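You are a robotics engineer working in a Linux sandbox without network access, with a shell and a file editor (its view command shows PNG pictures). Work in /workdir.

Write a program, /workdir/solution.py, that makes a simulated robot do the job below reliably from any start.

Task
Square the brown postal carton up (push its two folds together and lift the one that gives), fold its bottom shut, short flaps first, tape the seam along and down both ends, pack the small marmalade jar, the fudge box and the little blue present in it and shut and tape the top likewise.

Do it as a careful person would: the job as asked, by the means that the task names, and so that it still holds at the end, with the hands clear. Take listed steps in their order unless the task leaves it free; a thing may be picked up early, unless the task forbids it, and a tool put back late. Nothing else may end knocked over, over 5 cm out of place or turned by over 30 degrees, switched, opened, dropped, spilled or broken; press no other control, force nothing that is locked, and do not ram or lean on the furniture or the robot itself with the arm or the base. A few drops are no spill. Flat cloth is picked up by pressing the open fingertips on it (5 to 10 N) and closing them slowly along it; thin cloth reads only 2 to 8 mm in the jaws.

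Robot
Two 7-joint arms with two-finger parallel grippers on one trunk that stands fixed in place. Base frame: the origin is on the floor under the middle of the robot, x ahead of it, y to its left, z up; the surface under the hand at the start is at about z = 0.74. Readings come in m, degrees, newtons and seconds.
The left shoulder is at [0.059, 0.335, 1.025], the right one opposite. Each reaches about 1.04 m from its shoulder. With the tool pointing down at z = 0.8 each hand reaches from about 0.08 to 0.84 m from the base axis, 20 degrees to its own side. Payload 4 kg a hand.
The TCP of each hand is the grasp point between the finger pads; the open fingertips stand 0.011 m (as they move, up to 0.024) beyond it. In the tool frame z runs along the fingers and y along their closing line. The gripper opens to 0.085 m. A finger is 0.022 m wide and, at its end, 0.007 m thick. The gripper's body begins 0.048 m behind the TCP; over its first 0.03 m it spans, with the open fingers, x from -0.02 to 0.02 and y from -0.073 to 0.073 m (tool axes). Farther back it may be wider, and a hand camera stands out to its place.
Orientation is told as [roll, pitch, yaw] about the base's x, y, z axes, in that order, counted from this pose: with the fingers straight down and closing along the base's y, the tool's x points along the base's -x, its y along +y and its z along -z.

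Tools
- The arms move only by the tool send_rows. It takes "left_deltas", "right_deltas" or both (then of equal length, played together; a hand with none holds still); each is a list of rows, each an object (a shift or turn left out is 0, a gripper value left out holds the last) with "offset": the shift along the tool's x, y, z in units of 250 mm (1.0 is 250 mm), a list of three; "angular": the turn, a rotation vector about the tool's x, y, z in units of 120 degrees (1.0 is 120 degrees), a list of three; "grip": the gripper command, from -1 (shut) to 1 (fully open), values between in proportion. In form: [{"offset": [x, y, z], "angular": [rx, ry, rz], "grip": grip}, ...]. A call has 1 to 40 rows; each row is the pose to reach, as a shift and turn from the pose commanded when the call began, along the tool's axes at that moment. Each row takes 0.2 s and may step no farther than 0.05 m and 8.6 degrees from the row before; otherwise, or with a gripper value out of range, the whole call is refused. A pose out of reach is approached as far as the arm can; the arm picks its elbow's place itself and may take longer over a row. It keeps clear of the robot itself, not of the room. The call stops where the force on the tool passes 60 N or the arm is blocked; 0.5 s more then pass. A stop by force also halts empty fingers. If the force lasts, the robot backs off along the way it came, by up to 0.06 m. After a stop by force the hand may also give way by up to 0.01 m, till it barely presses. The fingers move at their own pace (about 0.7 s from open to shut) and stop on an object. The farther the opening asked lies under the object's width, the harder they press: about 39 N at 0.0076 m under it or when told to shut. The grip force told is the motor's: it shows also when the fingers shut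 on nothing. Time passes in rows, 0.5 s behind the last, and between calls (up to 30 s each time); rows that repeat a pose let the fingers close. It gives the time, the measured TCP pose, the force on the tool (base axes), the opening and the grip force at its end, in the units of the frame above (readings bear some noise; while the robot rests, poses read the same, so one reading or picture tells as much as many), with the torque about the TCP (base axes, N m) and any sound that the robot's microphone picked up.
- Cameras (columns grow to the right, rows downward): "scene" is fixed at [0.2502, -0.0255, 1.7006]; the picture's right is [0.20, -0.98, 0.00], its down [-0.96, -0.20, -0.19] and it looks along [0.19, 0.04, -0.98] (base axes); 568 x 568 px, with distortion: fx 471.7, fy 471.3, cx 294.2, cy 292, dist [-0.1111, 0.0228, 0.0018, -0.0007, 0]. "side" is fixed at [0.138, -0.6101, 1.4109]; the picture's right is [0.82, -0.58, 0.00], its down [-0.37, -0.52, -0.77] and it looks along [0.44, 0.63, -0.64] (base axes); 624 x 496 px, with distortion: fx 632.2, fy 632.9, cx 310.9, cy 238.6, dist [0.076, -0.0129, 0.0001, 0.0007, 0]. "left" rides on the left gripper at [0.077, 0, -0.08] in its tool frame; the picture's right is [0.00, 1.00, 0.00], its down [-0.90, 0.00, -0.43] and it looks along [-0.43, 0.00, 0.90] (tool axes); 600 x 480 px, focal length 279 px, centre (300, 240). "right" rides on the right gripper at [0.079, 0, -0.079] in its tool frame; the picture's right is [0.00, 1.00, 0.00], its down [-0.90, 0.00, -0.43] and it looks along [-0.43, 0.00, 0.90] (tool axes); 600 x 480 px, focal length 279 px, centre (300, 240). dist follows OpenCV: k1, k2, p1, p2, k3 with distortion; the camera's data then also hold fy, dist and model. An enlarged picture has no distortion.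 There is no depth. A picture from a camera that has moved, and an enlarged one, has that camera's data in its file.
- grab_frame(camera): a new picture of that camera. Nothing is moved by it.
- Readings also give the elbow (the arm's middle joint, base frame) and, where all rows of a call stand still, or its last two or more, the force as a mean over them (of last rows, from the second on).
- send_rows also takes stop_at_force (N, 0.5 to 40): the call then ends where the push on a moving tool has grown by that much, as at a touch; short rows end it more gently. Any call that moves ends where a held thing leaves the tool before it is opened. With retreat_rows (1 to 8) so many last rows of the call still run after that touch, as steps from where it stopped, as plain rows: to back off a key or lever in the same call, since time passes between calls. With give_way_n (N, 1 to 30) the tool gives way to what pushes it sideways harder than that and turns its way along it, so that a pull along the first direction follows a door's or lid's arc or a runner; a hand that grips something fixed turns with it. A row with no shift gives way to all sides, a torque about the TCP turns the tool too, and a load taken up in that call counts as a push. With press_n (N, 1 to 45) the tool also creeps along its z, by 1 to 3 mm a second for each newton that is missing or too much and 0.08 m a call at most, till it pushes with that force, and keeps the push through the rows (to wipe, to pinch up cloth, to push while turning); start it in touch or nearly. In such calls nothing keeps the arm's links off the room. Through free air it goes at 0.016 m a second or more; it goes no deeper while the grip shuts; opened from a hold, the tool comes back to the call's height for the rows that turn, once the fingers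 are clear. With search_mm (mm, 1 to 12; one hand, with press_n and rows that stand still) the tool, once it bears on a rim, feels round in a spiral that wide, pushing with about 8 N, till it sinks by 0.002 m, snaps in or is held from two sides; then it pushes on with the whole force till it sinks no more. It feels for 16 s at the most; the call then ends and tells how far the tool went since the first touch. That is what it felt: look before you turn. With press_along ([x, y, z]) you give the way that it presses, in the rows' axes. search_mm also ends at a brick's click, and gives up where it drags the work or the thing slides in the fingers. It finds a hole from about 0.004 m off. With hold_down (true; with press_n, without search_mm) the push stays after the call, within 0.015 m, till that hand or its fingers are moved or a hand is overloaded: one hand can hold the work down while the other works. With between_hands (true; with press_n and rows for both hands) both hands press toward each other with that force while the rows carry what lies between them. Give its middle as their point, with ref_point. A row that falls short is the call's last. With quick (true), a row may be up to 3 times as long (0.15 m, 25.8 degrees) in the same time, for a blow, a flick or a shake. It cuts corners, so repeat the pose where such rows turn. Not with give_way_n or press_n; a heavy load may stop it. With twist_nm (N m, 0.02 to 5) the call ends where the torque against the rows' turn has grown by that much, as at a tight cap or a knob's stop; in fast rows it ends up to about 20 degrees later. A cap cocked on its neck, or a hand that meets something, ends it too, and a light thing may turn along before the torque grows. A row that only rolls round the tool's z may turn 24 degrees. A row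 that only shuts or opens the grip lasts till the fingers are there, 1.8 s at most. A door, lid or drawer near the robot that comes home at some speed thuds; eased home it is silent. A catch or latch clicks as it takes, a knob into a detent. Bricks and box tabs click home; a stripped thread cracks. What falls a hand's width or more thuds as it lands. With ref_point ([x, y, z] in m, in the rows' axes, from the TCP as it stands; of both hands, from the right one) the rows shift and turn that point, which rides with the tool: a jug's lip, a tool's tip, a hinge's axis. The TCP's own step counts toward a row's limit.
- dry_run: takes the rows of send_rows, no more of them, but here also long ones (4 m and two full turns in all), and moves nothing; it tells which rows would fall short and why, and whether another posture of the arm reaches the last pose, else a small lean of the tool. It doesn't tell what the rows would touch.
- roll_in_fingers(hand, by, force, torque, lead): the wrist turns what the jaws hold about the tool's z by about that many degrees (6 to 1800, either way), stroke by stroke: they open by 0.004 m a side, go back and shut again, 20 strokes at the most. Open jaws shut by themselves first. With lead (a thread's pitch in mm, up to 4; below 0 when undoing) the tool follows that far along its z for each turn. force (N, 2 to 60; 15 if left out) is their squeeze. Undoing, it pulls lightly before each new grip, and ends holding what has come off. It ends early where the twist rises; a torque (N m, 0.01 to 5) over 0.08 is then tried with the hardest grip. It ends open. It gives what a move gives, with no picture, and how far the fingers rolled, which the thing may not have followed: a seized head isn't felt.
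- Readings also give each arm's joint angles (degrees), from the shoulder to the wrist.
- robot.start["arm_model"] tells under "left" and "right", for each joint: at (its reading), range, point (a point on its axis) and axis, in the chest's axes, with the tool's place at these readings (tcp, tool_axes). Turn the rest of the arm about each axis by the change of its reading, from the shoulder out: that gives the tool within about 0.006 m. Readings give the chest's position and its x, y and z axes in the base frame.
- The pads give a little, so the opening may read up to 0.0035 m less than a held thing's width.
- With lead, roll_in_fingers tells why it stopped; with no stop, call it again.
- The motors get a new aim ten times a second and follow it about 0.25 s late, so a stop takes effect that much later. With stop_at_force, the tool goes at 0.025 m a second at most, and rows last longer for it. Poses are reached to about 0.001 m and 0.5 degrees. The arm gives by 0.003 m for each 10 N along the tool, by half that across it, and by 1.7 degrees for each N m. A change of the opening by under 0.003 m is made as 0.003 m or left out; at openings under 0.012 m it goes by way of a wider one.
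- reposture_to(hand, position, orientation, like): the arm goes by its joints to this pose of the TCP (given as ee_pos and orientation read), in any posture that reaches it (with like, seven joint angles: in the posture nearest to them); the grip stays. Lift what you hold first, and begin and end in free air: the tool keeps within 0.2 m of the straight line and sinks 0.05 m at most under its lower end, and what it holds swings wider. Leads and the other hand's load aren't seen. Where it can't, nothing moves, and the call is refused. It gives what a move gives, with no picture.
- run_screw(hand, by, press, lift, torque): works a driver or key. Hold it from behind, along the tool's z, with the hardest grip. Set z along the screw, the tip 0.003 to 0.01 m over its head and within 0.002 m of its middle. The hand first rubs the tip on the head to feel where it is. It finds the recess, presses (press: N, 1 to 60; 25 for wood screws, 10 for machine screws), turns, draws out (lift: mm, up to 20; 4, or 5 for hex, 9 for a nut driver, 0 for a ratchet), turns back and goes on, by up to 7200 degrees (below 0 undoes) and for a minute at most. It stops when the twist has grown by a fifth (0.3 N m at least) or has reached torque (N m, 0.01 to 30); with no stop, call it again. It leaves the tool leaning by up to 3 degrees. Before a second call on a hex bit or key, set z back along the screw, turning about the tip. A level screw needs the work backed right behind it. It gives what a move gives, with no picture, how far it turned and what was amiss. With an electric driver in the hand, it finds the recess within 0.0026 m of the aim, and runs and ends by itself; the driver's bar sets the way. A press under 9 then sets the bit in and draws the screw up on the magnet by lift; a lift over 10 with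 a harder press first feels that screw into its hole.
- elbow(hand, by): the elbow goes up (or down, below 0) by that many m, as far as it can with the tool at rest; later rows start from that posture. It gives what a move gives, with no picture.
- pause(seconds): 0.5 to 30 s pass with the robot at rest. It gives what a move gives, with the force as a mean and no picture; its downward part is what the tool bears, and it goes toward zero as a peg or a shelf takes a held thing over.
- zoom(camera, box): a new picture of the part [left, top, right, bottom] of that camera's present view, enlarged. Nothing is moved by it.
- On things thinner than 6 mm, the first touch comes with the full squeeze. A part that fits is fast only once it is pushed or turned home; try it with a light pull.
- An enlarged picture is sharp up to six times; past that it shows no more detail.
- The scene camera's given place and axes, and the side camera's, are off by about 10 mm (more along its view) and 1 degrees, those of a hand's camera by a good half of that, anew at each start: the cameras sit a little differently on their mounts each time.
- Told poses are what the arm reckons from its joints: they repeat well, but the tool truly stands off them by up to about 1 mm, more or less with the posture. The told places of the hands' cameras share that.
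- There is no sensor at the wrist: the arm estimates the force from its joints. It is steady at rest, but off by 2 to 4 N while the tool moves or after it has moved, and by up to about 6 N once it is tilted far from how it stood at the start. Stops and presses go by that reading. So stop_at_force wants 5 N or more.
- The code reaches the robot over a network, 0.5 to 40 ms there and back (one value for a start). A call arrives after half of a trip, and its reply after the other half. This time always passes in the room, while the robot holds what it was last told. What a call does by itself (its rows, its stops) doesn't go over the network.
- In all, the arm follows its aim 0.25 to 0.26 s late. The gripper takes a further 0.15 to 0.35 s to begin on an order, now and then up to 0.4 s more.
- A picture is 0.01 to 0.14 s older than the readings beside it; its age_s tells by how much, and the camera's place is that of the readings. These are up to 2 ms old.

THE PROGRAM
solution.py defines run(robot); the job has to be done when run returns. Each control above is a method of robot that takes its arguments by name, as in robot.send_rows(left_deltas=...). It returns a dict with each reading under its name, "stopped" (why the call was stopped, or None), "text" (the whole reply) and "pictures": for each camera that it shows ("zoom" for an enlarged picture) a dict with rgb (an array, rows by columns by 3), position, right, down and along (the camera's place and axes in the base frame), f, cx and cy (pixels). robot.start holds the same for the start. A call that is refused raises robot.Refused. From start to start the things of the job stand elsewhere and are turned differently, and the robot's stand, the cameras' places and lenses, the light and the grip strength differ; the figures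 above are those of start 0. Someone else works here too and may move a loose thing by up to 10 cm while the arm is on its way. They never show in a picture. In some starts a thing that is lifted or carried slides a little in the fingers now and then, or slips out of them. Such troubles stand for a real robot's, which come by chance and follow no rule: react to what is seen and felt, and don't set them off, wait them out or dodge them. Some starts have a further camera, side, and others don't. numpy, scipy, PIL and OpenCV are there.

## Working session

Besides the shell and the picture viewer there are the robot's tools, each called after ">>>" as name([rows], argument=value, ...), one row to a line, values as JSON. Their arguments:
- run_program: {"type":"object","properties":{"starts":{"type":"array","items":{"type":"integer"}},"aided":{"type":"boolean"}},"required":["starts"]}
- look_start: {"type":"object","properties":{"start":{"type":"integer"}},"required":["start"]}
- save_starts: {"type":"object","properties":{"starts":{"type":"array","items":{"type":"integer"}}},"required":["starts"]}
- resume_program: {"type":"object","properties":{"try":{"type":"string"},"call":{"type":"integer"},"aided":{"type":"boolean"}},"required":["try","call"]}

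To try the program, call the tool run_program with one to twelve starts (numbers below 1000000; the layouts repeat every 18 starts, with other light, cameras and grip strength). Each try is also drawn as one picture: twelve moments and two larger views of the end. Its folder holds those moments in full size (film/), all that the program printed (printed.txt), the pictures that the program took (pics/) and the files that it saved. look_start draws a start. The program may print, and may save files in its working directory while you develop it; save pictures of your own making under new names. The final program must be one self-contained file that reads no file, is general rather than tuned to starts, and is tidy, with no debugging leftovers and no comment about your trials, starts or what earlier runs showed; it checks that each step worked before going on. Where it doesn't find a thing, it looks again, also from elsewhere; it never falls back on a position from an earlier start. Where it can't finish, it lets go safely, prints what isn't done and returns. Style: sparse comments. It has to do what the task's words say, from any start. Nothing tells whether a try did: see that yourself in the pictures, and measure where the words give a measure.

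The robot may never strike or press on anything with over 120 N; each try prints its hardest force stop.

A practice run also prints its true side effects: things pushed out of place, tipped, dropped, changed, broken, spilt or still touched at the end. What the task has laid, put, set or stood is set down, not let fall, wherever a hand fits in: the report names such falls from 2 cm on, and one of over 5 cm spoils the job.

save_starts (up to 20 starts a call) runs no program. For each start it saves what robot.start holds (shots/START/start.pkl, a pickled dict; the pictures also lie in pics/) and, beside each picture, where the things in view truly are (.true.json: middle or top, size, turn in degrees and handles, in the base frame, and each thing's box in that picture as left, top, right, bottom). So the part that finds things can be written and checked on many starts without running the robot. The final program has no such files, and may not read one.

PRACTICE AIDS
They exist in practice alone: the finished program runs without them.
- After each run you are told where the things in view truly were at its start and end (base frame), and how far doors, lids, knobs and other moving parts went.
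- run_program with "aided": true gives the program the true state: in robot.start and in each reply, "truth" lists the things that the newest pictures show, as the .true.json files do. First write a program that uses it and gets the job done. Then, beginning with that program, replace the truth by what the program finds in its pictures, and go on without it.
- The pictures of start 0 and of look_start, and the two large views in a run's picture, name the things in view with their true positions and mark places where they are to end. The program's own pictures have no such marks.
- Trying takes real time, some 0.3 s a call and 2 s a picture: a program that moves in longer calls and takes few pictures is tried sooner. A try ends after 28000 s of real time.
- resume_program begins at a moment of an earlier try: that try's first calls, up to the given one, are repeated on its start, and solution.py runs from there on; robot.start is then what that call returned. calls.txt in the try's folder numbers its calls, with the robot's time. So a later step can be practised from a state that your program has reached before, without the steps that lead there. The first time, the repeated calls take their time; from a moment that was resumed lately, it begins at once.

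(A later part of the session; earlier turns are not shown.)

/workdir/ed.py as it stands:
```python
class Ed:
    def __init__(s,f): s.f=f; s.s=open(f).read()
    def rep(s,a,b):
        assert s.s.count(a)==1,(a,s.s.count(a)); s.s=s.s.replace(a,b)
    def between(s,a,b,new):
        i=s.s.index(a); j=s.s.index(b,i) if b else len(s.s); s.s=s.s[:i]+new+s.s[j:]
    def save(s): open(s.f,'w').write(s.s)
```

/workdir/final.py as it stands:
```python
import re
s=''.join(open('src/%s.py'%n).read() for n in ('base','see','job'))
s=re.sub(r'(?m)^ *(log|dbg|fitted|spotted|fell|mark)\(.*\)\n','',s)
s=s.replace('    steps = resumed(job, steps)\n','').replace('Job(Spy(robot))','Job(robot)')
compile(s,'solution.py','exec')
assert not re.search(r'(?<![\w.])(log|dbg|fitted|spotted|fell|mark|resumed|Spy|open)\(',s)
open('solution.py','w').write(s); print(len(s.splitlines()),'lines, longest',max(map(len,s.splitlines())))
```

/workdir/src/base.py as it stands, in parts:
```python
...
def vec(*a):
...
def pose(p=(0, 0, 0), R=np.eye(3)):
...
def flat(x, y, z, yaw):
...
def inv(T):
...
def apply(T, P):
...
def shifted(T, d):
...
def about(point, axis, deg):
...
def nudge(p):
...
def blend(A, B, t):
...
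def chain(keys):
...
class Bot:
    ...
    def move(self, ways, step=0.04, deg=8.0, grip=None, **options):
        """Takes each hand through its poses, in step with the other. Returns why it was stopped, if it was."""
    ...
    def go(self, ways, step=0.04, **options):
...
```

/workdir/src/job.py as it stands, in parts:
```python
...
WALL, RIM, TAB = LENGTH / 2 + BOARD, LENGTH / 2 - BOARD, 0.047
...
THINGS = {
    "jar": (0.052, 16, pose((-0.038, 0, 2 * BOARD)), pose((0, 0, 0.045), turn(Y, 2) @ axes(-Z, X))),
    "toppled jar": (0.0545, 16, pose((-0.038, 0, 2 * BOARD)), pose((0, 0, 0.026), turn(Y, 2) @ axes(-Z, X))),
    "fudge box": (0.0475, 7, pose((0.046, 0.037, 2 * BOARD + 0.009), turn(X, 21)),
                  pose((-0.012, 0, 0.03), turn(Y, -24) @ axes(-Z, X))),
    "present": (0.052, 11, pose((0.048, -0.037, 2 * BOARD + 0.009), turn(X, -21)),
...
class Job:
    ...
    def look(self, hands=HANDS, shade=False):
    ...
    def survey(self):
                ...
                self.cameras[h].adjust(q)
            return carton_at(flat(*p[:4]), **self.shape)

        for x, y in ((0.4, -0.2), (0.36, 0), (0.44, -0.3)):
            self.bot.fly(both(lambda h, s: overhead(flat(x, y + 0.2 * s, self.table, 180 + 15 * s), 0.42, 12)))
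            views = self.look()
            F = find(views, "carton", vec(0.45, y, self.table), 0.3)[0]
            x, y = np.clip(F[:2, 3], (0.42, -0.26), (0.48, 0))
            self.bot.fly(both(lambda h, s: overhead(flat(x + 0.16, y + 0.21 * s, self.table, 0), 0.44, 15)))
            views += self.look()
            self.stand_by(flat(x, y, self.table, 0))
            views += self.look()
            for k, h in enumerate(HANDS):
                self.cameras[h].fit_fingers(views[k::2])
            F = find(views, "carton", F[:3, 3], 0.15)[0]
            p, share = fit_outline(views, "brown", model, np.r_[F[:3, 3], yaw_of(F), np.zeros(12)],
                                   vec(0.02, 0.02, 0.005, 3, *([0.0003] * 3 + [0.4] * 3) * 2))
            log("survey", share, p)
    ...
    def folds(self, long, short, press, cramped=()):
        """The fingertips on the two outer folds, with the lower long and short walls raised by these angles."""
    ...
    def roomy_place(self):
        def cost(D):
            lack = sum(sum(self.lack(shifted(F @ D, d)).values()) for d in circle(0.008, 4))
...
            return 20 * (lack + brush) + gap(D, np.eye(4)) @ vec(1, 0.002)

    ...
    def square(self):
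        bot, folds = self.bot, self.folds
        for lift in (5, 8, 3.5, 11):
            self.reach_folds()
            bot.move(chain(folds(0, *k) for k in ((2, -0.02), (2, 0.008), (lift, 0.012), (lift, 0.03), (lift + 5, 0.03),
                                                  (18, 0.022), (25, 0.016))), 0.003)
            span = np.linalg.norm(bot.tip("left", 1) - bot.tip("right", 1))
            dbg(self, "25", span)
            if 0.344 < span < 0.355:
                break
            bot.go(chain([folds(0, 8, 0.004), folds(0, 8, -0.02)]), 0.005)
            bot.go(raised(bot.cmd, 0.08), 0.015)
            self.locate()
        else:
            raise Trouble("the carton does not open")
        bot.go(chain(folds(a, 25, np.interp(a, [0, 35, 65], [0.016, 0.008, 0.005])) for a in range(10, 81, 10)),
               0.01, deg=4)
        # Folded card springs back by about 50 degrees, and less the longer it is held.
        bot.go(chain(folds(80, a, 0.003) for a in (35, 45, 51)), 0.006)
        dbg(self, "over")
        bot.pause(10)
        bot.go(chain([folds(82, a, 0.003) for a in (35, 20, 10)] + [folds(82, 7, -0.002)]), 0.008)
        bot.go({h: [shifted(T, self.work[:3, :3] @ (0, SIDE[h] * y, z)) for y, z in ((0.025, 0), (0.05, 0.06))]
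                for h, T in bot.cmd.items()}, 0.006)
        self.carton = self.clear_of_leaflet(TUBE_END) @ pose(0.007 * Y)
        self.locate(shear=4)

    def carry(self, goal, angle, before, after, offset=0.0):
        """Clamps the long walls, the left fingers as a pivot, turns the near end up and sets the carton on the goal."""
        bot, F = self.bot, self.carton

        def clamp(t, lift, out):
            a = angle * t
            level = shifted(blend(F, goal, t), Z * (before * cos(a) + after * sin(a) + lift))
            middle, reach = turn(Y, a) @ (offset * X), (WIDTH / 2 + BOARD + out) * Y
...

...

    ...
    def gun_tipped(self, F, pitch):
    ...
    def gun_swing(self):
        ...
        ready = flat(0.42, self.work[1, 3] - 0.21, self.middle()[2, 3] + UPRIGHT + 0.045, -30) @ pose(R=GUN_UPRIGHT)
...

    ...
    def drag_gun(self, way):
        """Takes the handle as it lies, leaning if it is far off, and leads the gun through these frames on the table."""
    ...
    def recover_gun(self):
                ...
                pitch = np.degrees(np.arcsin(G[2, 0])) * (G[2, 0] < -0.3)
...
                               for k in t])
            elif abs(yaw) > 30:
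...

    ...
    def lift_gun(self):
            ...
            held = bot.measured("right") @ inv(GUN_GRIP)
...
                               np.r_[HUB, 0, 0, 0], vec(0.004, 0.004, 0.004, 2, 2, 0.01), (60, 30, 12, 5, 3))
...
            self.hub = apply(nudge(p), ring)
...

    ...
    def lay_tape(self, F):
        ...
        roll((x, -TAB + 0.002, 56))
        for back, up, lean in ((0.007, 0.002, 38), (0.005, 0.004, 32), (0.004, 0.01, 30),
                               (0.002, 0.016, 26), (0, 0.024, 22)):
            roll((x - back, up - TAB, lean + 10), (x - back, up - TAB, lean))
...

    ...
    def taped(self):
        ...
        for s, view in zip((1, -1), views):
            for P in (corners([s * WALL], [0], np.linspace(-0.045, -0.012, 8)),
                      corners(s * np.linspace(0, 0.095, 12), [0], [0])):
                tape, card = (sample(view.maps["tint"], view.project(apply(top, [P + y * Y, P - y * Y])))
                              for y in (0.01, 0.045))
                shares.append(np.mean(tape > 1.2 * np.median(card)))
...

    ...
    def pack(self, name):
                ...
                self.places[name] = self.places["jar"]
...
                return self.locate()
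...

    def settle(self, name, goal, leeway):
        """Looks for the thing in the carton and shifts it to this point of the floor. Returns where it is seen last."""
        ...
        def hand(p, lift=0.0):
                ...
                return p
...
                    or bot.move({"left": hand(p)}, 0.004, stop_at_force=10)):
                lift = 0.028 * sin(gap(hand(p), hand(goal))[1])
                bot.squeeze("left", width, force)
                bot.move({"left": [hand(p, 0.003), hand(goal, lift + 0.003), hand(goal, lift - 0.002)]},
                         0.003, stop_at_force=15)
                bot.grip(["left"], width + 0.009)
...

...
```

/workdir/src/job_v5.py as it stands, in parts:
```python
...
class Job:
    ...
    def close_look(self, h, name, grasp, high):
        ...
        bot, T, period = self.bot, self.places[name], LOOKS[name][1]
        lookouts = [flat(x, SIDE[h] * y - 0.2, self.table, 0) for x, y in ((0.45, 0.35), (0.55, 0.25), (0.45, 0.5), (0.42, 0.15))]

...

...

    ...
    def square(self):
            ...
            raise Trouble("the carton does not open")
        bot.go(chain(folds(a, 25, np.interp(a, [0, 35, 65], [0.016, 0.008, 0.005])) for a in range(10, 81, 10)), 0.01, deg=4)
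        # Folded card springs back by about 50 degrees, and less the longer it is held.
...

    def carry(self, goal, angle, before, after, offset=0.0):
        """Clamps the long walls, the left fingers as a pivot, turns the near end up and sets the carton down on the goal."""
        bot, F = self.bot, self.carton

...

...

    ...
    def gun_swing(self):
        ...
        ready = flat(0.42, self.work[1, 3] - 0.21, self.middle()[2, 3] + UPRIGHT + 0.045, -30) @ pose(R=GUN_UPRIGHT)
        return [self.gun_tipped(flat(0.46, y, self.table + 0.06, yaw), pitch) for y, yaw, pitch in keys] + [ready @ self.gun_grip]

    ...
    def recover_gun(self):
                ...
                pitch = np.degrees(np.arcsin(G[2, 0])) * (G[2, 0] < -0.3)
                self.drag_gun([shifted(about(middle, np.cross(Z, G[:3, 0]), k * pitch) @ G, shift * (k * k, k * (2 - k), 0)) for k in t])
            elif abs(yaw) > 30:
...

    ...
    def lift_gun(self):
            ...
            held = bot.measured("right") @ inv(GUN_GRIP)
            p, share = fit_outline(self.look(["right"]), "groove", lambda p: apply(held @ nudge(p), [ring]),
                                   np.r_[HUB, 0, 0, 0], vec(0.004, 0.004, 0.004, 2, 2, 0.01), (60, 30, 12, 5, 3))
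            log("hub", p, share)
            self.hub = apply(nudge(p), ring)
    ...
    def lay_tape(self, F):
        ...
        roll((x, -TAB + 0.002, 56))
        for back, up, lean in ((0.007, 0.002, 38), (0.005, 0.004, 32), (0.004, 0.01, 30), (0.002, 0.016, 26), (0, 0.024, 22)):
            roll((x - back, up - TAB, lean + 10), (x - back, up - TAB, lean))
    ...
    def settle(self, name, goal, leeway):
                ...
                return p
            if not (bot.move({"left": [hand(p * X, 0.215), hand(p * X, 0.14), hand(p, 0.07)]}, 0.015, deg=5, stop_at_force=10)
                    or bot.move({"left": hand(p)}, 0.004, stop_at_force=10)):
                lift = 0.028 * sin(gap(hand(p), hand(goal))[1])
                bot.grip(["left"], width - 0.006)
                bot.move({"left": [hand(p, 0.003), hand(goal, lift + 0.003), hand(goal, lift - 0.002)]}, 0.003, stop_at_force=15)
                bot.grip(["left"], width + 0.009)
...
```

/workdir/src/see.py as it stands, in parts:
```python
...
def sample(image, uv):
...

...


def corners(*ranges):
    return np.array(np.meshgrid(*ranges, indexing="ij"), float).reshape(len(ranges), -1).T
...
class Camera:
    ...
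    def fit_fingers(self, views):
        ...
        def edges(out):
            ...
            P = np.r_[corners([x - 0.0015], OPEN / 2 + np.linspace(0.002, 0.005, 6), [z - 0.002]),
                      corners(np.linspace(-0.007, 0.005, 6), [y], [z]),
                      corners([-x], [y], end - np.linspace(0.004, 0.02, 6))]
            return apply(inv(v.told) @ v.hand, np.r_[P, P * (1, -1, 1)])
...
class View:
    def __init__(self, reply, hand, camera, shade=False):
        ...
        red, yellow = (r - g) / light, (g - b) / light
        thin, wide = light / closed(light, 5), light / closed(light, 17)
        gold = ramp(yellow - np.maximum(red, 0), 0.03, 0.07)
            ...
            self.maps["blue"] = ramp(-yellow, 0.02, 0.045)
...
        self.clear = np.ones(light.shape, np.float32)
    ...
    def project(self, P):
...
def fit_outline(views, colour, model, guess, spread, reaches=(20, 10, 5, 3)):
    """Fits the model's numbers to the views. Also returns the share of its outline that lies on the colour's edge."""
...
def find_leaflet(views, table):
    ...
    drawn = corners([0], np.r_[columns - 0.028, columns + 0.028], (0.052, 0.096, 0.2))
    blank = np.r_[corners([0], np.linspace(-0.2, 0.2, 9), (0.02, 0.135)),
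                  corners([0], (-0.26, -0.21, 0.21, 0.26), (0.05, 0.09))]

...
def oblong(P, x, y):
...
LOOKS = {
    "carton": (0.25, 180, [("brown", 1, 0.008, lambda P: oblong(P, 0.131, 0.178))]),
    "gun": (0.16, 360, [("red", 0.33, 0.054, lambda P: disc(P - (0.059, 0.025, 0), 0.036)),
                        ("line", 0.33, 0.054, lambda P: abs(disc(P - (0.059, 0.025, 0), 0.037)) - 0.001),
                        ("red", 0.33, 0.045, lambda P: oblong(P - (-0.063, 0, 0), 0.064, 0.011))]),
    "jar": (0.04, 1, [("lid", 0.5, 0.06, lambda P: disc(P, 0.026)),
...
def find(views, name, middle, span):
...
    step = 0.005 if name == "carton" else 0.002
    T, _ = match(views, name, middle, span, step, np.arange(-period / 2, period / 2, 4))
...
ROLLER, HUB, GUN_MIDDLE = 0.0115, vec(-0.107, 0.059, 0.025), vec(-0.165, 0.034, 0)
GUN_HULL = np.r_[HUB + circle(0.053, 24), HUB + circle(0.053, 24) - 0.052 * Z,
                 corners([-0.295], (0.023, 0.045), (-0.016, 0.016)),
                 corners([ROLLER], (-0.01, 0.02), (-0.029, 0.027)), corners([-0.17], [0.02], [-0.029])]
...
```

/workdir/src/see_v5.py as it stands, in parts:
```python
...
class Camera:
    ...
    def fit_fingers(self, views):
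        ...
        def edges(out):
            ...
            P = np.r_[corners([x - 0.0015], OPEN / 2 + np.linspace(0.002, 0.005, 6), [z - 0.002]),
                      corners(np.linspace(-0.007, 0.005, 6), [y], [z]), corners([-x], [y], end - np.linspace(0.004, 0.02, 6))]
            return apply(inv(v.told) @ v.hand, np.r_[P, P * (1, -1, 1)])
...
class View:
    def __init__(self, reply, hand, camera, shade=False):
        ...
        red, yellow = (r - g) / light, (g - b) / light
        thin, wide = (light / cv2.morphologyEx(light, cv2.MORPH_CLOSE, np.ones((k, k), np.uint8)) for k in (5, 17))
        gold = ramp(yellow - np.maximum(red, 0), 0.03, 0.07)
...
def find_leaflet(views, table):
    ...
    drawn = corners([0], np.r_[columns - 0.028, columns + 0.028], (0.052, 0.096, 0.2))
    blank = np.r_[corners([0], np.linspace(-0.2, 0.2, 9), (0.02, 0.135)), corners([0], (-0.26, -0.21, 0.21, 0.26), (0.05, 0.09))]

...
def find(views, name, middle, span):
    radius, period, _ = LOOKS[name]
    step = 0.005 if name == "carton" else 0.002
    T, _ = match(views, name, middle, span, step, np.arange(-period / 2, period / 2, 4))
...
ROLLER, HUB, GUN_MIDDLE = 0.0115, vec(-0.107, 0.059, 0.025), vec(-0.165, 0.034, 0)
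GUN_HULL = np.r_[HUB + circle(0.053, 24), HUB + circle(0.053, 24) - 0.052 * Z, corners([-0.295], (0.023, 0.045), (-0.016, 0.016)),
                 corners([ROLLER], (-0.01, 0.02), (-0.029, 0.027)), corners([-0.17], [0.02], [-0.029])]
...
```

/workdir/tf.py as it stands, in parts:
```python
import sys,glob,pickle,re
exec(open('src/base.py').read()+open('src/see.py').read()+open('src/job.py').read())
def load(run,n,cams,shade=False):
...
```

```bash
cd /workdir && python3 - <<'E'
from ed import Ed
e=Ed('src/base.py'); e.rep('from scipy.ndimage import map_coordinates\n',''); e.save()
e=Ed('src/see.py')
e.rep('[y], [z]), corners([-x]','[y], [z]),\n                      corners([-x]')
e.rep('''        self.maps["ink"] = self.maps["line"] * cv2.morphologyEx(self.maps["pale"], cv2.MORPH_CLOSE, np.ones((9, 9), np.uint8))''','''        self.maps["ink"] = self.maps["line"] * closed(self.maps["pale"], 9)''')
e.rep('''(light / cv2.morphologyEx(light, cv2.MORPH_CLOSE, np.ones((k, k), np.uint8)) for k in (5, 17))''','''light / closed(light, 5), light / closed(light, 17)''')
e.rep('''def corners(*ranges):''','''def closed(image, size):
    return cv2.morphologyEx(image, cv2.MORPH_CLOSE, np.ones((size, size), np.uint8))


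def corners(*ranges):''')
e.rep('(0.02, 0.135)), corners([0], (-0.26','(0.02, 0.135)),\n                  corners([0], (-0.26')
e.rep('- 0.052 * Z, corners([-0.295]','- 0.052 * Z,\n                 corners([-0.295]')
e.rep('    radius, period, _ = LOOKS[name]\n','    period = LOOKS[name][1]\n')
e.save()
e=Ed('src/job.py')
e.rep('self.table, 0) for x, y in ((0.45, 0.35)','self.table, 0)\n                    for x, y in ((0.45, 0.35)')
e.rep('''            brush = -sum(oblong(apply(inv(blend(self.carton, F @ D, t)), self.tray), 0.14, 0.21).min(initial=0) for t in (0.5, 1))
''','''            tray = np.vstack([apply(inv(blend(self.carton, F @ D, t)), self.tray) for t in (0.5, 1)])
            brush = -oblong(tray, 0.14, 0.21).min(initial=0)
''')
e.rep('''        bot.go(chain(folds(a, 25, np.interp(a, [0, 35, 65], [0.016, 0.008, 0.005])) for a in range(10, 81, 10)), 0.01, deg=4)''','''        bot.go(chain(folds(a, 25, np.interp(a, [0, 35, 65], [0.016, 0.008, 0.005])) for a in range(10, 81, 10)),
               0.01, deg=4)''')
e.rep('the left fingers as a pivot, turns the near end up and sets the carton down on the goal.','the left fingers as a pivot, turns the near end up and sets the carton on the goal.')
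e.rep('''        return [self.gun_tipped(flat(0.46, y, self.table + 0.06, yaw), pitch) for y, yaw, pitch in keys] + [ready @ self.gun_grip]''','''        low = [self.gun_tipped(flat(0.46, y, self.table + 0.06, yaw), pitch) for y, yaw, pitch in keys]
        return low + [ready @ self.gun_grip]''')
e.rep('''                self.drag_gun([shifted(about(middle, np.cross(Z, G[:3, 0]), k * pitch) @ G, shift * (k * k, k * (2 - k), 0)) for k in t])''','''                self.drag_gun([pose(shift * (k * k, k * (2 - k), 0)) @ about(middle, np.cross(Z, G[:3, 0]), k * pitch) @ G
                               for k in t])''')
e.rep('''(0.004, 0.01, 30), (0.002, 0.016, 26)''','''(0.004, 0.01, 30),\n                               (0.002, 0.016, 26)''')
e.rep('''            for P in (corners([s * WALL], [0], np.linspace(-0.045, -0.012, 8)), corners(s * np.linspace(0, 0.095, 12), [0], [0])):
                tape, card = (sample(view.maps["tint"], view.project(apply(top, [P + y * Y, P - y * Y]))) for y in (0.01, 0.045))''','''            for P in (corners([s * WALL], [0], np.linspace(-0.045, -0.012, 8)),
                      corners(s * np.linspace(0, 0.095, 12), [0], [0])):
                tape, card = (sample(view.maps["tint"], view.project(apply(top, [P + y * Y, P - y * Y])))
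                              for y in (0.01, 0.045))''')
e.rep('''            if self.settle(name, THINGS[name][2][:3, 3] * (1, 1, 0), (0.009 if name == self.jar else 0.022, 0.02)) is not None:''','''            leeway = 0.009 if name == self.jar else 0.022, 0.02
            if self.settle(name, THINGS[name][2][:3, 3] * (1, 1, 0), leeway) is not None:''')
e.rep('''            if not (bot.move({"left": [hand(p * X, 0.215), hand(p * X, 0.14), hand(p, 0.07)]}, 0.015, deg=5, stop_at_force=10)
''','''            way_in = [hand(p * X, 0.215), hand(p * X, 0.14), hand(p, 0.07)]
            if not (bot.move({"left": way_in}, 0.015, deg=5, stop_at_force=10)
''')
e.rep('''                bot.move({"left": [hand(p, 0.003), hand(goal, lift + 0.003), hand(goal, lift - 0.002)]}, 0.003, stop_at_force=15)''','''                bot.move({"left": [hand(p, 0.003), hand(goal, lift + 0.003), hand(goal, lift - 0.002)]},
                         0.003, stop_at_force=15)''')
e.rep('''            p, share = fit_outline(self.look(["right"]), "groove", lambda p: apply(held @ nudge(p), [ring]),
                                   np.r_[HUB, 0, 0, 0], vec(0.004, 0.004, 0.004, 2, 2, 0.01), (60, 30, 12, 5, 3))
            log("hub", p, share)''','''            p, _ = fit_outline(self.look(["right"]), "groove", lambda p: apply(held @ nudge(p), [ring]),
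                               np.r_[HUB, 0, 0, 0], vec(0.004, 0.004, 0.004, 2, 2, 0.01), (60, 30, 12, 5, 3))
            log("hub", p, _)''')
e.save()
E
python3 final.py
```

```text
1424 lines, longest 124
```

>>> run_program(starts=[100,101,102,103,104,105])

```text
start 100: the program ran to its end; ended at 709 s after 304 calls; force stops 0; side effects: none; picture: runs/074_start100/film.png
truly, at the start (base frame, m): brown postal carton middle [0.352, -0.153, 0.742], turned -55.0 degrees; small marmalade jar middle [0.406, 0.241, 0.772], turned -35.0 degrees; brown postal carton inside top [0.311, -0.182, 0.818], turned -55.0 degrees; fudge box middle [0.36, 0.176, 0.76], turned -32.0 degrees; little blue present middle [0.314, 0.11, 0.762], turned -37.0 degrees; brown postal carton back wall middle [0.437, -0.277, 0.751], turned to 178.0 degrees (shut 90.0, open 0.0); brown postal carton back top flap middle [0.514, -0.223, 0.751], turned to 0.0 degrees (shut 90.0, open 0.0); brown postal carton back bottom flap middle [0.36, -0.33, 0.751], turned to 0.0 degrees (shut 90.0, open 0.0); red present tray middle [0.36, 0.176, 0.746], turned -35.0 degrees; red tape gun middle [0.413, -0.487, 0.769], turned -19.0 degrees; brown postal carton left top flap middle [0.408, -0.077, 0.748], turned to 0.0 degrees (shut 90.0, open 0.0); brown postal carton left wall middle [0.334, -0.129, 0.748], turned to 2.0 degrees (shut 90.0, open 0.0); brown postal carton front top flap middle [0.429, -0.1, 0.742], turned to 0.0 degrees (shut 90.0, open 0.0); brown postal carton front bottom flap middle [0.275, -0.207, 0.742], turned to 0.0 degrees (shut 90.0, open 0.0); brown postal carton left bottom flap middle [0.261, -0.18, 0.748], turned to 0.0 degrees (shut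 90.0, open 0.0); carton leaflet middle [0.792, -0.054, 0.873], turned -97.0 degrees
truly, at the end (base frame, m): brown postal carton middle [0.422, -0.1, 0.797], turned 12.0 degrees; small marmalade jar middle [0.43, -0.176, 0.774], turned 74.0 degrees; brown postal carton inside top [0.439, -0.175, 0.748], turned 12.0 degrees; fudge box middle [0.479, -0.121, 0.763], turned -172.0 degrees; little blue present middle [0.502, -0.199, 0.765], turned -174.0 degrees; brown postal carton front top flap middle [0.43, -0.137, 0.853], turned to 90.3 degrees (shut 90.0, open 0.0); brown postal carton back top flap middle [0.447, -0.212, 0.853], turned to 90.2 degrees (shut 90.0, open 0.0); brown postal carton left top flap middle [0.371, -0.19, 0.849], turned to 90.0 degrees (shut 90.0, open 0.0); brown postal carton right top flap middle [0.505, -0.16, 0.849], turned to 90.0 degrees (shut 90.0, open 0.0); brown postal carton back wall middle [0.455, -0.25, 0.797], turned to 89.9 degrees (shut 90.0, open 0.0); red tape gun middle [0.419, -0.486, 0.769], turned -17.0 degrees; brown postal carton left wall middle [0.334, -0.198, 0.797], turned to 90.1 degrees (shut 90.0, open 0.0); brown postal carton right wall middle [0.543, -0.152, 0.797], turned to 90.1 degrees (shut 90.0, open 0.0); red present tray middle [0.36, 0.176, 0.746], turned -35.0 degrees; brown postal carton front bottom flap middle [0.43, -0.137, 0.742], turned to 90.0 degrees (shut 90.0, open 0.0); brown postal carton back bottom flap middle [0.447, -0.212, 0.742], turned to 90.0 degrees (shut 90.0, open 0.0)
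truly, parts that move: brown postal carton back wall turns from 90 (shut) to 0 (open) degrees: 178 at the start, 47 to 178 on the way, 89.9 at the end; brown postal carton back top flap turns from 90 (shut) to 0 (open) degrees: 0 at the start, -0.2 to 90.3 on the way, 90.2 at the end; brown postal carton back bottom flap turns from 90 (shut) to 0 (open) degrees: 0 at the start, 0 to 90.3 on the way, 90 at the end; brown postal carton left top flap turns from 90 (shut) to 0 (open) degrees: 0 at the start, 0 to 138.4 on the way, 90 at the end; brown postal carton left wall turns from 90 (shut) to 0 (open) degrees: 2 at the start, 2 to 133 on the way, 90.1 at the end; brown postal carton front top flap turns from 90 (shut) to 0 (open) degrees: 0 at the start, -1.3 to 90.3 on the way, 90.3 at the end; brown postal carton front bottom flap turns from 90 (shut) to 0 (open) degrees: 0 at the start, 0 to 90.3 on the way, 90 at the end; brown postal carton left bottom flap turns from 90 (shut) to 0 (open) degrees: 0 at the start, 0 to 141.4 on the way, 89.7 at the end
The carton is packed, and taped shut at the bottom and the top.

start 101: the program ran to its end; ended at 696 s after 287 calls; force stops 0; side effects: none; picture: runs/074_start101/film.png
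truly, at the start (base frame, m): brown postal carton middle [0.4, -0.115, 0.742], turned -90.0 degrees; small marmalade jar middle [0.466, 0.098, 0.772], turned -97.0 degrees; brown postal carton inside top [0.35, -0.115, 0.818], turned -90.0 degrees; fudge box middle [0.387, 0.108, 0.76], turned -94.0 degrees; little blue present middle [0.308, 0.118, 0.762], turned -99.0 degrees; red present tray middle [0.387, 0.108, 0.746], turned -97.0 degrees; brown postal carton back top flap middle [0.494, -0.265, 0.751], turned to 0.0 degrees (shut 90.0, open 0.0); brown postal carton back wall middle [0.4, -0.265, 0.751], turned to 178.0 degrees (shut 90.0, open 0.0); brown postal carton right top flap middle [0.49, -0.295, 0.744], turned to -0.0 degrees (shut 90.0, open 0.0); brown postal carton right wall middle [0.4, -0.295, 0.744], turned to 2.0 degrees (shut 90.0, open 0.0); brown postal carton left top flap middle [0.49, -0.085, 0.748], turned to 0.0 degrees (shut 90.0, open 0.0); brown postal carton left wall middle [0.4, -0.085, 0.748], turned to 2.0 degrees (shut 90.0, open 0.0); brown postal carton back bottom flap middle [0.306, -0.265, 0.751], turned to 0.0 degrees (shut 90.0, open 0.0); brown postal carton front top flap middle [0.494, -0.115, 0.742], turned to 0.0 degrees (shut 90.0, open 0.0); brown postal carton right bottom flap middle [0.31, -0.295, 0.744], turned to -0.0 degrees (shut 90.0, open 0.0); red tape gun middle [0.42, -0.51, 0.769], turned 0.0 degrees
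truly, at the end (base frame, m): brown postal carton middle [0.423, -0.102, 0.797], turned 13.0 degrees; small marmalade jar middle [0.429, -0.179, 0.774], turned -126.0 degrees; brown postal carton inside top [0.439, -0.177, 0.748], turned 13.0 degrees; fudge box middle [0.477, -0.125, 0.763], turned -174.0 degrees; little blue present middle [0.5, -0.199, 0.765], turned -178.0 degrees; brown postal carton back top flap middle [0.446, -0.215, 0.853], turned to 90.2 degrees (shut 90.0, open 0.0); brown postal carton front top flap middle [0.431, -0.14, 0.853], turned to 90.3 degrees (shut 90.0, open 0.0); brown postal carton left top flap middle [0.372, -0.193, 0.849], turned to 90.0 degrees (shut 90.0, open 0.0); brown postal carton right top flap middle [0.505, -0.162, 0.849], turned to 90.0 degrees (shut 90.0, open 0.0); brown postal carton back wall middle [0.454, -0.253, 0.797], turned to 89.4 degrees (shut 90.0, open 0.0); red tape gun middle [0.42, -0.509, 0.769], turned 1.0 degrees; brown postal carton left wall middle [0.334, -0.201, 0.797], turned to 90.6 degrees (shut 90.0, open 0.0); red present tray middle [0.387, 0.108, 0.746], turned -97.0 degrees; brown postal carton right wall middle [0.543, -0.154, 0.797], turned to 90.6 degrees (shut 90.0, open 0.0); brown postal carton back bottom flap middle [0.446, -0.215, 0.742], turned to 90.0 degrees (shut 90.0, open 0.0); brown postal carton front bottom flap middle [0.431, -0.14, 0.742], turned to 90.0 degrees (shut 90.0, open 0.0)
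truly, parts that move: brown postal carton back top flap turns from 90 (shut) to 0 (open) degrees: 0 at the start, -0.2 to 90.3 on the way, 90.2 at the end; brown postal carton back wall turns from 90 (shut) to 0 (open) degrees: 178 at the start, 46.9 to 178 on the way, 89.4 at the end; brown postal carton right top flap turns from 90 (shut) to 0 (open) degrees: -0 at the start, -0 to 141.1 on the way, 90 at the end; brown postal carton right wall turns from 90 (shut) to 0 (open) degrees: 2 at the start, 2 to 133.1 on the way, 90.6 at the end; brown postal carton left top flap turns from 90 (shut) to 0 (open) degrees: 0 at the start, 0 to 140.2 on the way, 90 at the end; brown postal carton left wall turns from 90 (shut) to 0 (open) degrees: 2 at the start, 2 to 133.1 on the way, 90.6 at the end; brown postal carton back bottom flap turns from 90 (shut) to 0 (open) degrees: 0 at the start, 0 to 90.3 on the way, 90 at the end; brown postal carton front top flap turns from 90 (shut) to 0 (open) degrees: 0 at the start, -1.3 to 90.3 on the way, 90.3 at the end
The carton is packed, and taped shut at the bottom and the top.

start 102: the program ran to its end; ended at 778 s after 321 calls; force stops 0; side effects: none; picture: runs/074_start102/film.png
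truly, at the start (base frame, m): brown postal carton middle [0.434, -0.283, 0.742], turned -80.0 degrees; small marmalade jar middle [0.378, 0.118, 0.772], turned -29.0 degrees; brown postal carton inside top [0.385, -0.291, 0.818], turned -80.0 degrees; fudge box middle [0.339, 0.048, 0.76], turned -26.0 degrees; little blue present middle [0.3, -0.022, 0.762], turned -31.0 degrees; brown postal carton back wall middle [0.459, -0.43, 0.751], turned to 178.0 degrees (shut 90.0, open 0.0); brown postal carton back top flap middle [0.552, -0.415, 0.751], turned to 0.0 degrees (shut 90.0, open 0.0); brown postal carton back bottom flap middle [0.367, -0.446, 0.751], turned to 0.0 degrees (shut 90.0, open 0.0); red tape gun middle [0.432, -0.675, 0.769], turned -4.0 degrees; carton leaflet middle [0.734, -0.343, 0.873], turned -76.0 degrees; brown postal carton front top flap middle [0.527, -0.267, 0.742], turned to 0.0 degrees (shut 90.0, open 0.0); brown postal carton front bottom flap middle [0.342, -0.298, 0.742], turned to 0.0 degrees (shut 90.0, open 0.0); brown postal carton left wall middle [0.429, -0.253, 0.748], turned to 2.0 degrees (shut 90.0, open 0.0); red present tray middle [0.339, 0.048, 0.746], turned -29.0 degrees; brown postal carton left top flap middle [0.518, -0.238, 0.748], turned to 0.0 degrees (shut 90.0, open 0.0); brown postal carton left bottom flap middle [0.341, -0.268, 0.748], turned to 0.0 degrees (shut 90.0, open 0.0)
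truly, at the end (base frame, m): brown postal carton middle [0.421, -0.102, 0.797], turned 13.0 degrees; small marmalade jar middle [0.429, -0.18, 0.774], turned -59.0 degrees; brown postal carton inside top [0.438, -0.176, 0.748], turned 13.0 degrees; fudge box middle [0.474, -0.124, 0.763], turned -172.0 degrees; little blue present middle [0.5, -0.198, 0.765], turned 0.0 degrees; brown postal carton back top flap middle [0.446, -0.215, 0.853], turned to 90.3 degrees (shut 90.0, open 0.0); brown postal carton front top flap middle [0.43, -0.139, 0.853], turned to 90.3 degrees (shut 90.0, open 0.0); brown postal carton left top flap middle [0.371, -0.192, 0.849], turned to 90.0 degrees (shut 90.0, open 0.0); brown postal carton right top flap middle [0.505, -0.161, 0.849], turned to 90.0 degrees (shut 90.0, open 0.0); brown postal carton back wall middle [0.454, -0.252, 0.797], turned to 89.7 degrees (shut 90.0, open 0.0); brown postal carton left wall middle [0.334, -0.2, 0.797], turned to 90.3 degrees (shut 90.0, open 0.0); brown postal carton right wall middle [0.542, -0.153, 0.797], turned to 90.3 degrees (shut 90.0, open 0.0); red present tray middle [0.339, 0.048, 0.746], turned -29.0 degrees; brown postal carton back bottom flap middle [0.446, -0.215, 0.742], turned to 90.0 degrees (shut 90.0, open 0.0); brown postal carton front bottom flap middle [0.43, -0.139, 0.742], turned to 90.0 degrees (shut 90.0, open 0.0); brown postal carton left bottom flap middle [0.371, -0.192, 0.745], turned to 89.7 degrees (shut 90.0, open 0.0)
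truly, parts that move: brown postal carton back wall turns from 90 (shut) to 0 (open) degrees: 178 at the start, 46.8 to 178 on the way, 89.7 at the end; brown postal carton back top flap turns from 90 (shut) to 0 (open) degrees: 0 at the start, -1.5 to 90.3 on the way, 90.3 at the end; brown postal carton back bottom flap turns from 90 (shut) to 0 (open) degrees: 0 at the start, 0 to 90.3 on the way, 90 at the end; brown postal carton front top flap turns from 90 (shut) to 0 (open) degrees: 0 at the start, -1.5 to 90.3 on the way, 90.3 at the end; brown postal carton front bottom flap turns from 90 (shut) to 0 (open) degrees: 0 at the start, 0 to 90.3 on the way, 90 at the end; brown postal carton left wall turns from 90 (shut) to 0 (open) degrees: 2 at the start, 2 to 133.2 on the way, 90.3 at the end; brown postal carton left top flap turns from 90 (shut) to 0 (open) degrees: 0 at the start, 0 to 140.2 on the way, 90 at the end; brown postal carton left bottom flap turns from 90 (shut) to 0 (open) degrees: 0 at the start, 0 to 139.3 on the way, 89.7 at the end
The carton is packed, and taped shut at the bottom and the top.

start 103: the program ran to its end; ended at 714 s after 305 calls; force stops 0; side effects: none; picture: runs/074_start103/film.png
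truly, at the start (base frame, m): brown postal carton middle [0.333, -0.223, 0.742], turned -95.0 degrees; small marmalade jar middle [0.357, 0.124, 0.772], turned 46.0 degrees; brown postal carton inside top [0.283, -0.218, 0.818], turned -95.0 degrees; fudge box middle [0.414, 0.068, 0.76], turned 49.0 degrees; little blue present middle [0.471, 0.013, 0.762], turned 44.0 degrees; brown postal carton back top flap middle [0.413, -0.381, 0.751], turned to 0.0 degrees (shut 90.0, open 0.0); brown postal carton right top flap middle [0.406, -0.41, 0.744], turned to -0.0 degrees (shut 90.0, open 0.0); red tape gun middle [0.431, -0.559, 0.769], turned 1.0 degrees; red present tray middle [0.414, 0.068, 0.746], turned 46.0 degrees; brown postal carton back wall middle [0.319, -0.372, 0.751], turned to 178.0 degrees (shut 90.0, open 0.0); brown postal carton front top flap middle [0.426, -0.231, 0.742], turned to 0.0 degrees (shut 90.0, open 0.0); brown postal carton right wall middle [0.316, -0.402, 0.744], turned to 2.0 degrees (shut 90.0, open 0.0); brown postal carton left top flap middle [0.425, -0.201, 0.748], turned to 0.0 degrees (shut 90.0, open 0.0); brown postal carton left wall middle [0.336, -0.193, 0.748], turned to 2.0 degrees (shut 90.0, open 0.0); brown postal carton back bottom flap middle [0.226, -0.364, 0.751], turned to 0.0 degrees (shut 90.0, open 0.0); carton leaflet middle [0.775, -0.181, 0.873], turned -91.0 degrees
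truly, at the end (base frame, m): brown postal carton middle [0.419, -0.102, 0.797], turned 12.0 degrees; brown postal carton inside top [0.435, -0.177, 0.748], turned 12.0 degrees; fudge box middle [0.473, -0.126, 0.763], turned 8.0 degrees; little blue present middle [0.497, -0.198, 0.765], turned -175.0 degrees; brown postal carton back top flap middle [0.443, -0.215, 0.853], turned to 90.2 degrees (shut 90.0, open 0.0); brown postal carton front top flap middle [0.427, -0.139, 0.853], turned to 90.3 degrees (shut 90.0, open 0.0); brown postal carton left top flap middle [0.368, -0.192, 0.849], turned to 90.0 degrees (shut 90.0, open 0.0); brown postal carton right top flap middle [0.502, -0.163, 0.849], turned to 90.0 degrees (shut 90.0, open 0.0); brown postal carton back wall middle [0.451, -0.252, 0.797], turned to 89.8 degrees (shut 90.0, open 0.0); red present tray middle [0.414, 0.068, 0.746], turned 46.0 degrees; brown postal carton left wall middle [0.33, -0.2, 0.797], turned to 90.2 degrees (shut 90.0, open 0.0); brown postal carton right wall middle [0.539, -0.155, 0.797], turned to 90.2 degrees (shut 90.0, open 0.0); red tape gun middle [0.434, -0.56, 0.769], turned 1.0 degrees; brown postal carton back bottom flap middle [0.443, -0.215, 0.742], turned to 90.0 degrees (shut 90.0, open 0.0); brown postal carton front bottom flap middle [0.427, -0.139, 0.742], turned to 90.0 degrees (shut 90.0, open 0.0); brown postal carton left bottom flap middle [0.368, -0.192, 0.745], turned to 89.7 degrees (shut 90.0, open 0.0)
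truly, parts that move: brown postal carton back top flap turns from 90 (shut) to 0 (open) degrees: 0 at the start, -0.8 to 90.3 on the way, 90.2 at the end; brown postal carton right top flap turns from 90 (shut) to 0 (open) degrees: -0 at the start, -0 to 141.8 on the way, 90 at the end; brown postal carton back wall turns from 90 (shut) to 0 (open) degrees: 178 at the start, 46.7 to 178 on the way, 89.8 at the end; brown postal carton front top flap turns from 90 (shut) to 0 (open) degrees: 0 at the start, -0.9 to 90.3 on the way, 90.3 at the end; brown postal carton right wall turns from 90 (shut) to 0 (open) degrees: 2 at the start, 2 to 133.3 on the way, 90.2 at the end; brown postal carton left top flap turns from 90 (shut) to 0 (open) degrees: 0 at the start, 0 to 138.6 on the way, 90 at the end; brown postal carton left wall turns from 90 (shut) to 0 (open) degrees: 2 at the start, 2 to 133.3 on the way, 90.2 at the end; brown postal carton back bottom flap turns from 90 (shut) to 0 (open) degrees: 0 at the start, 0 to 90.3 on the way, 90 at the end
The carton is packed, and taped shut at the bottom and the top.

start 104: the program ran to its end; ended at 734 s after 316 calls; force stops 0; side effects: none; picture: runs/074_start104/film.png
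truly, at the start (base frame, m): brown postal carton middle [0.361, -0.257, 0.742], turned -60.0 degrees; small marmalade jar middle [0.47, 0.079, 0.772], turned -69.0 degrees; brown postal carton inside top [0.318, -0.282, 0.818], turned -60.0 degrees; fudge box middle [0.396, 0.05, 0.76], turned -66.0 degrees; little blue present middle [0.321, 0.021, 0.762], turned -71.0 degrees; brown postal carton right wall middle [0.451, -0.414, 0.744], turned to 2.0 degrees (shut 90.0, open 0.0); brown postal carton back wall middle [0.436, -0.387, 0.751], turned to 178.0 degrees (shut 90.0, open 0.0); brown postal carton back top flap middle [0.517, -0.341, 0.751], turned to 0.0 degrees (shut 90.0, open 0.0); red tape gun middle [0.448, -0.627, 0.769], turned 15.0 degrees; brown postal carton right bottom flap middle [0.373, -0.458, 0.744], turned to -0.0 degrees (shut 90.0, open 0.0); brown postal carton back bottom flap middle [0.354, -0.434, 0.751], turned to 0.0 degrees (shut 90.0, open 0.0); red present tray middle [0.396, 0.05, 0.746], turned -69.0 degrees; brown postal carton front top flap middle [0.443, -0.211, 0.742], turned to 0.0 degrees (shut 90.0, open 0.0); brown postal carton front bottom flap middle [0.28, -0.304, 0.742], turned to 0.0 degrees (shut 90.0, open 0.0); brown postal carton left wall middle [0.346, -0.231, 0.748], turned to 2.0 degrees (shut 90.0, open 0.0); brown postal carton left top flap middle [0.424, -0.187, 0.748], turned to 0.0 degrees (shut 90.0, open 0.0)
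truly, at the end (base frame, m): brown postal carton middle [0.42, -0.1, 0.797], turned 12.0 degrees; small marmalade jar middle [0.428, -0.176, 0.774], turned -98.0 degrees; brown postal carton inside top [0.437, -0.175, 0.748], turned 12.0 degrees; fudge box middle [0.475, -0.122, 0.763], turned 7.0 degrees; little blue present middle [0.499, -0.198, 0.765], turned 3.0 degrees; brown postal carton back top flap middle [0.444, -0.213, 0.853], turned to 90.2 degrees (shut 90.0, open 0.0); brown postal carton front top flap middle [0.428, -0.138, 0.853], turned to 90.3 degrees (shut 90.0, open 0.0); brown postal carton left top flap middle [0.369, -0.191, 0.849], turned to 90.0 degrees (shut 90.0, open 0.0); brown postal carton right top flap middle [0.503, -0.16, 0.849], turned to 90.0 degrees (shut 90.0, open 0.0); brown postal carton back wall middle [0.452, -0.251, 0.797], turned to 89.6 degrees (shut 90.0, open 0.0); red present tray middle [0.396, 0.05, 0.746], turned -69.0 degrees; brown postal carton left wall middle [0.332, -0.199, 0.797], turned to 90.4 degrees (shut 90.0, open 0.0); brown postal carton right wall middle [0.54, -0.152, 0.797], turned to 90.4 degrees (shut 90.0, open 0.0); brown postal carton back bottom flap middle [0.444, -0.213, 0.742], turned to 90.0 degrees (shut 90.0, open 0.0); brown postal carton front bottom flap middle [0.428, -0.138, 0.742], turned to 90.0 degrees (shut 90.0, open 0.0); brown postal carton left bottom flap middle [0.369, -0.191, 0.745], turned to 89.7 degrees (shut 90.0, open 0.0)
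truly, parts that move: brown postal carton right wall turns from 90 (shut) to 0 (open) degrees: 2 at the start, 2 to 132.9 on the way, 90.4 at the end; brown postal carton back wall turns from 90 (shut) to 0 (open) degrees: 178 at the start, 47.1 to 178 on the way, 89.6 at the end; brown postal carton back top flap turns from 90 (shut) to 0 (open) degrees: 0 at the start, 0 to 90.3 on the way, 90.2 at the end; brown postal carton right bottom flap turns from 90 (shut) to 0 (open) degrees: -0 at the start, -0 to 141.3 on the way, 89.7 at the end; brown postal carton back bottom flap turns from 90 (shut) to 0 (open) degrees: 0 at the start, 0 to 90.3 on the way, 90 at the end; brown postal carton front top flap turns from 90 (shut) to 0 (open) degrees: 0 at the start, -1.1 to 90.3 on the way, 90.3 at the end; brown postal carton front bottom flap turns from 90 (shut) to 0 (open) degrees: 0 at the start, 0 to 90.3 on the way, 90 at the end; brown postal carton left wall turns from 90 (shut) to 0 (open) degrees: 2 at the start, 2 to 132.9 on the way, 90.4 at the end
The carton is packed, and taped shut at the bottom and the top.

start 105: the program ran to its end; ended at 709 s after 290 calls; force stops 0; side effects: none; picture: runs/074_start105/film.png
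truly, at the start (base frame, m): brown postal carton middle [0.354, -0.076, 0.742], turned -52.0 degrees; small marmalade jar middle [0.417, 0.313, 0.772], turned -29.0 degrees; brown postal carton inside top [0.315, -0.106, 0.818], turned -52.0 degrees; fudge box middle [0.378, 0.243, 0.76], turned -26.0 degrees; little blue present middle [0.34, 0.173, 0.762], turned -31.0 degrees; brown postal carton back top flap middle [0.52, -0.136, 0.751], turned to 0.0 degrees (shut 90.0, open 0.0); brown postal carton back wall middle [0.446, -0.194, 0.751], turned to 178.0 degrees (shut 90.0, open 0.0); brown postal carton right top flap middle [0.536, -0.162, 0.744], turned to -0.0 degrees (shut 90.0, open 0.0); brown postal carton right wall middle [0.465, -0.218, 0.744], turned to 2.0 degrees (shut 90.0, open 0.0); red present tray middle [0.378, 0.243, 0.746], turned -29.0 degrees; brown postal carton back bottom flap middle [0.372, -0.252, 0.751], turned to 0.0 degrees (shut 90.0, open 0.0); brown postal carton front top flap middle [0.428, -0.018, 0.742], turned to 0.0 degrees (shut 90.0, open 0.0); carton leaflet middle [0.777, -0.072, 0.873], turned -101.0 degrees; brown postal carton left top flap middle [0.407, 0.003, 0.748], turned to 0.0 degrees (shut 90.0, open 0.0); brown postal carton left wall middle [0.336, -0.052, 0.748], turned to 2.0 degrees (shut 90.0, open 0.0); red tape gun middle [0.445, -0.465, 0.769], turned 18.0 degrees
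truly, at the end (base frame, m): brown postal carton middle [0.422, -0.1, 0.797], turned 13.0 degrees; small marmalade jar middle [0.429, -0.177, 0.774], turned 76.0 degrees; brown postal carton inside top [0.439, -0.175, 0.748], turned 13.0 degrees; fudge box middle [0.479, -0.122, 0.763], turned -171.0 degrees; little blue present middle [0.501, -0.197, 0.765], turned -177.0 degrees; brown postal carton front top flap middle [0.431, -0.137, 0.853], turned to 90.3 degrees (shut 90.0, open 0.0); brown postal carton back top flap middle [0.446, -0.213, 0.853], turned to 90.3 degrees (shut 90.0, open 0.0); brown postal carton left top flap middle [0.372, -0.191, 0.849], turned to 90.0 degrees (shut 90.0, open 0.0); brown postal carton right top flap middle [0.505, -0.16, 0.849], turned to 90.0 degrees (shut 90.0, open 0.0); brown postal carton back wall middle [0.455, -0.25, 0.797], turned to 89.5 degrees (shut 90.0, open 0.0); red tape gun middle [0.446, -0.466, 0.769], turned 18.0 degrees; brown postal carton left wall middle [0.334, -0.199, 0.797], turned to 90.5 degrees (shut 90.0, open 0.0); brown postal carton right wall middle [0.543, -0.152, 0.797], turned to 90.5 degrees (shut 90.0, open 0.0); brown postal carton back bottom flap middle [0.446, -0.213, 0.742], turned to 90.0 degrees (shut 90.0, open 0.0); brown postal carton front bottom flap middle [0.431, -0.137, 0.742], turned to 90.0 degrees (shut 90.0, open 0.0); brown postal carton left bottom flap middle [0.372, -0.191, 0.745], turned to 89.7 degrees (shut 90.0, open 0.0)
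truly, parts that move: brown postal carton back top flap turns from 90 (shut) to 0 (open) degrees: 0 at the start, 0 to 90.3 on the way, 90.3 at the end; brown postal carton back wall turns from 90 (shut) to 0 (open) degrees: 178 at the start, 46.9 to 178 on the way, 89.5 at the end; brown postal carton right top flap turns from 90 (shut) to 0 (open) degrees: -0 at the start, -0 to 140.7 on the way, 90 at the end; brown postal carton right wall turns from 90 (shut) to 0 (open) degrees: 2 at the start, 2 to 133.1 on the way, 90.5 at the end; brown postal carton back bottom flap turns from 90 (shut) to 0 (open) degrees: 0 at the start, 0 to 90.3 on the way, 90 at the end; brown postal carton front top flap turns from 90 (shut) to 0 (open) degrees: 0 at the start, -1.5 to 90.3 on the way, 90.3 at the end; brown postal carton left top flap turns from 90 (shut) to 0 (open) degrees: 0 at the start, 0 to 140.4 on the way, 90 at the end; brown postal carton left wall turns from 90 (shut) to 0 (open) degrees: 2 at the start, 2 to 133.1 on the way, 90.5 at the end
The carton is packed, and taped shut at the bottom and the top.
```

```bash
cd /workdir && cp solution.py final_v1.py; ls runs/074_start103 runs/074_start103/film; ls runs/074_start103/pics | wc -l; ls runs/074_start103/pics | tail -12
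```

```text
runs/074_start103:
calls.txt
film
film.png
pics
printed.txt
solution.py

runs/074_start103/film:
00_0s.png
01_29s.png
02_65s.png
03_95s.png
04_135s.png
05_173s.png
06_232s.png
07_299s.png
08_372s.png
09_466s.png
10_580s.png
11_714s.png
166
339_left.json
339_left.png
340_right.json
340_right.png
342_left.json
342_left.png
345_left.json
345_left.png
348_left.json
348_left.png
349_right.json
349_right.png
```

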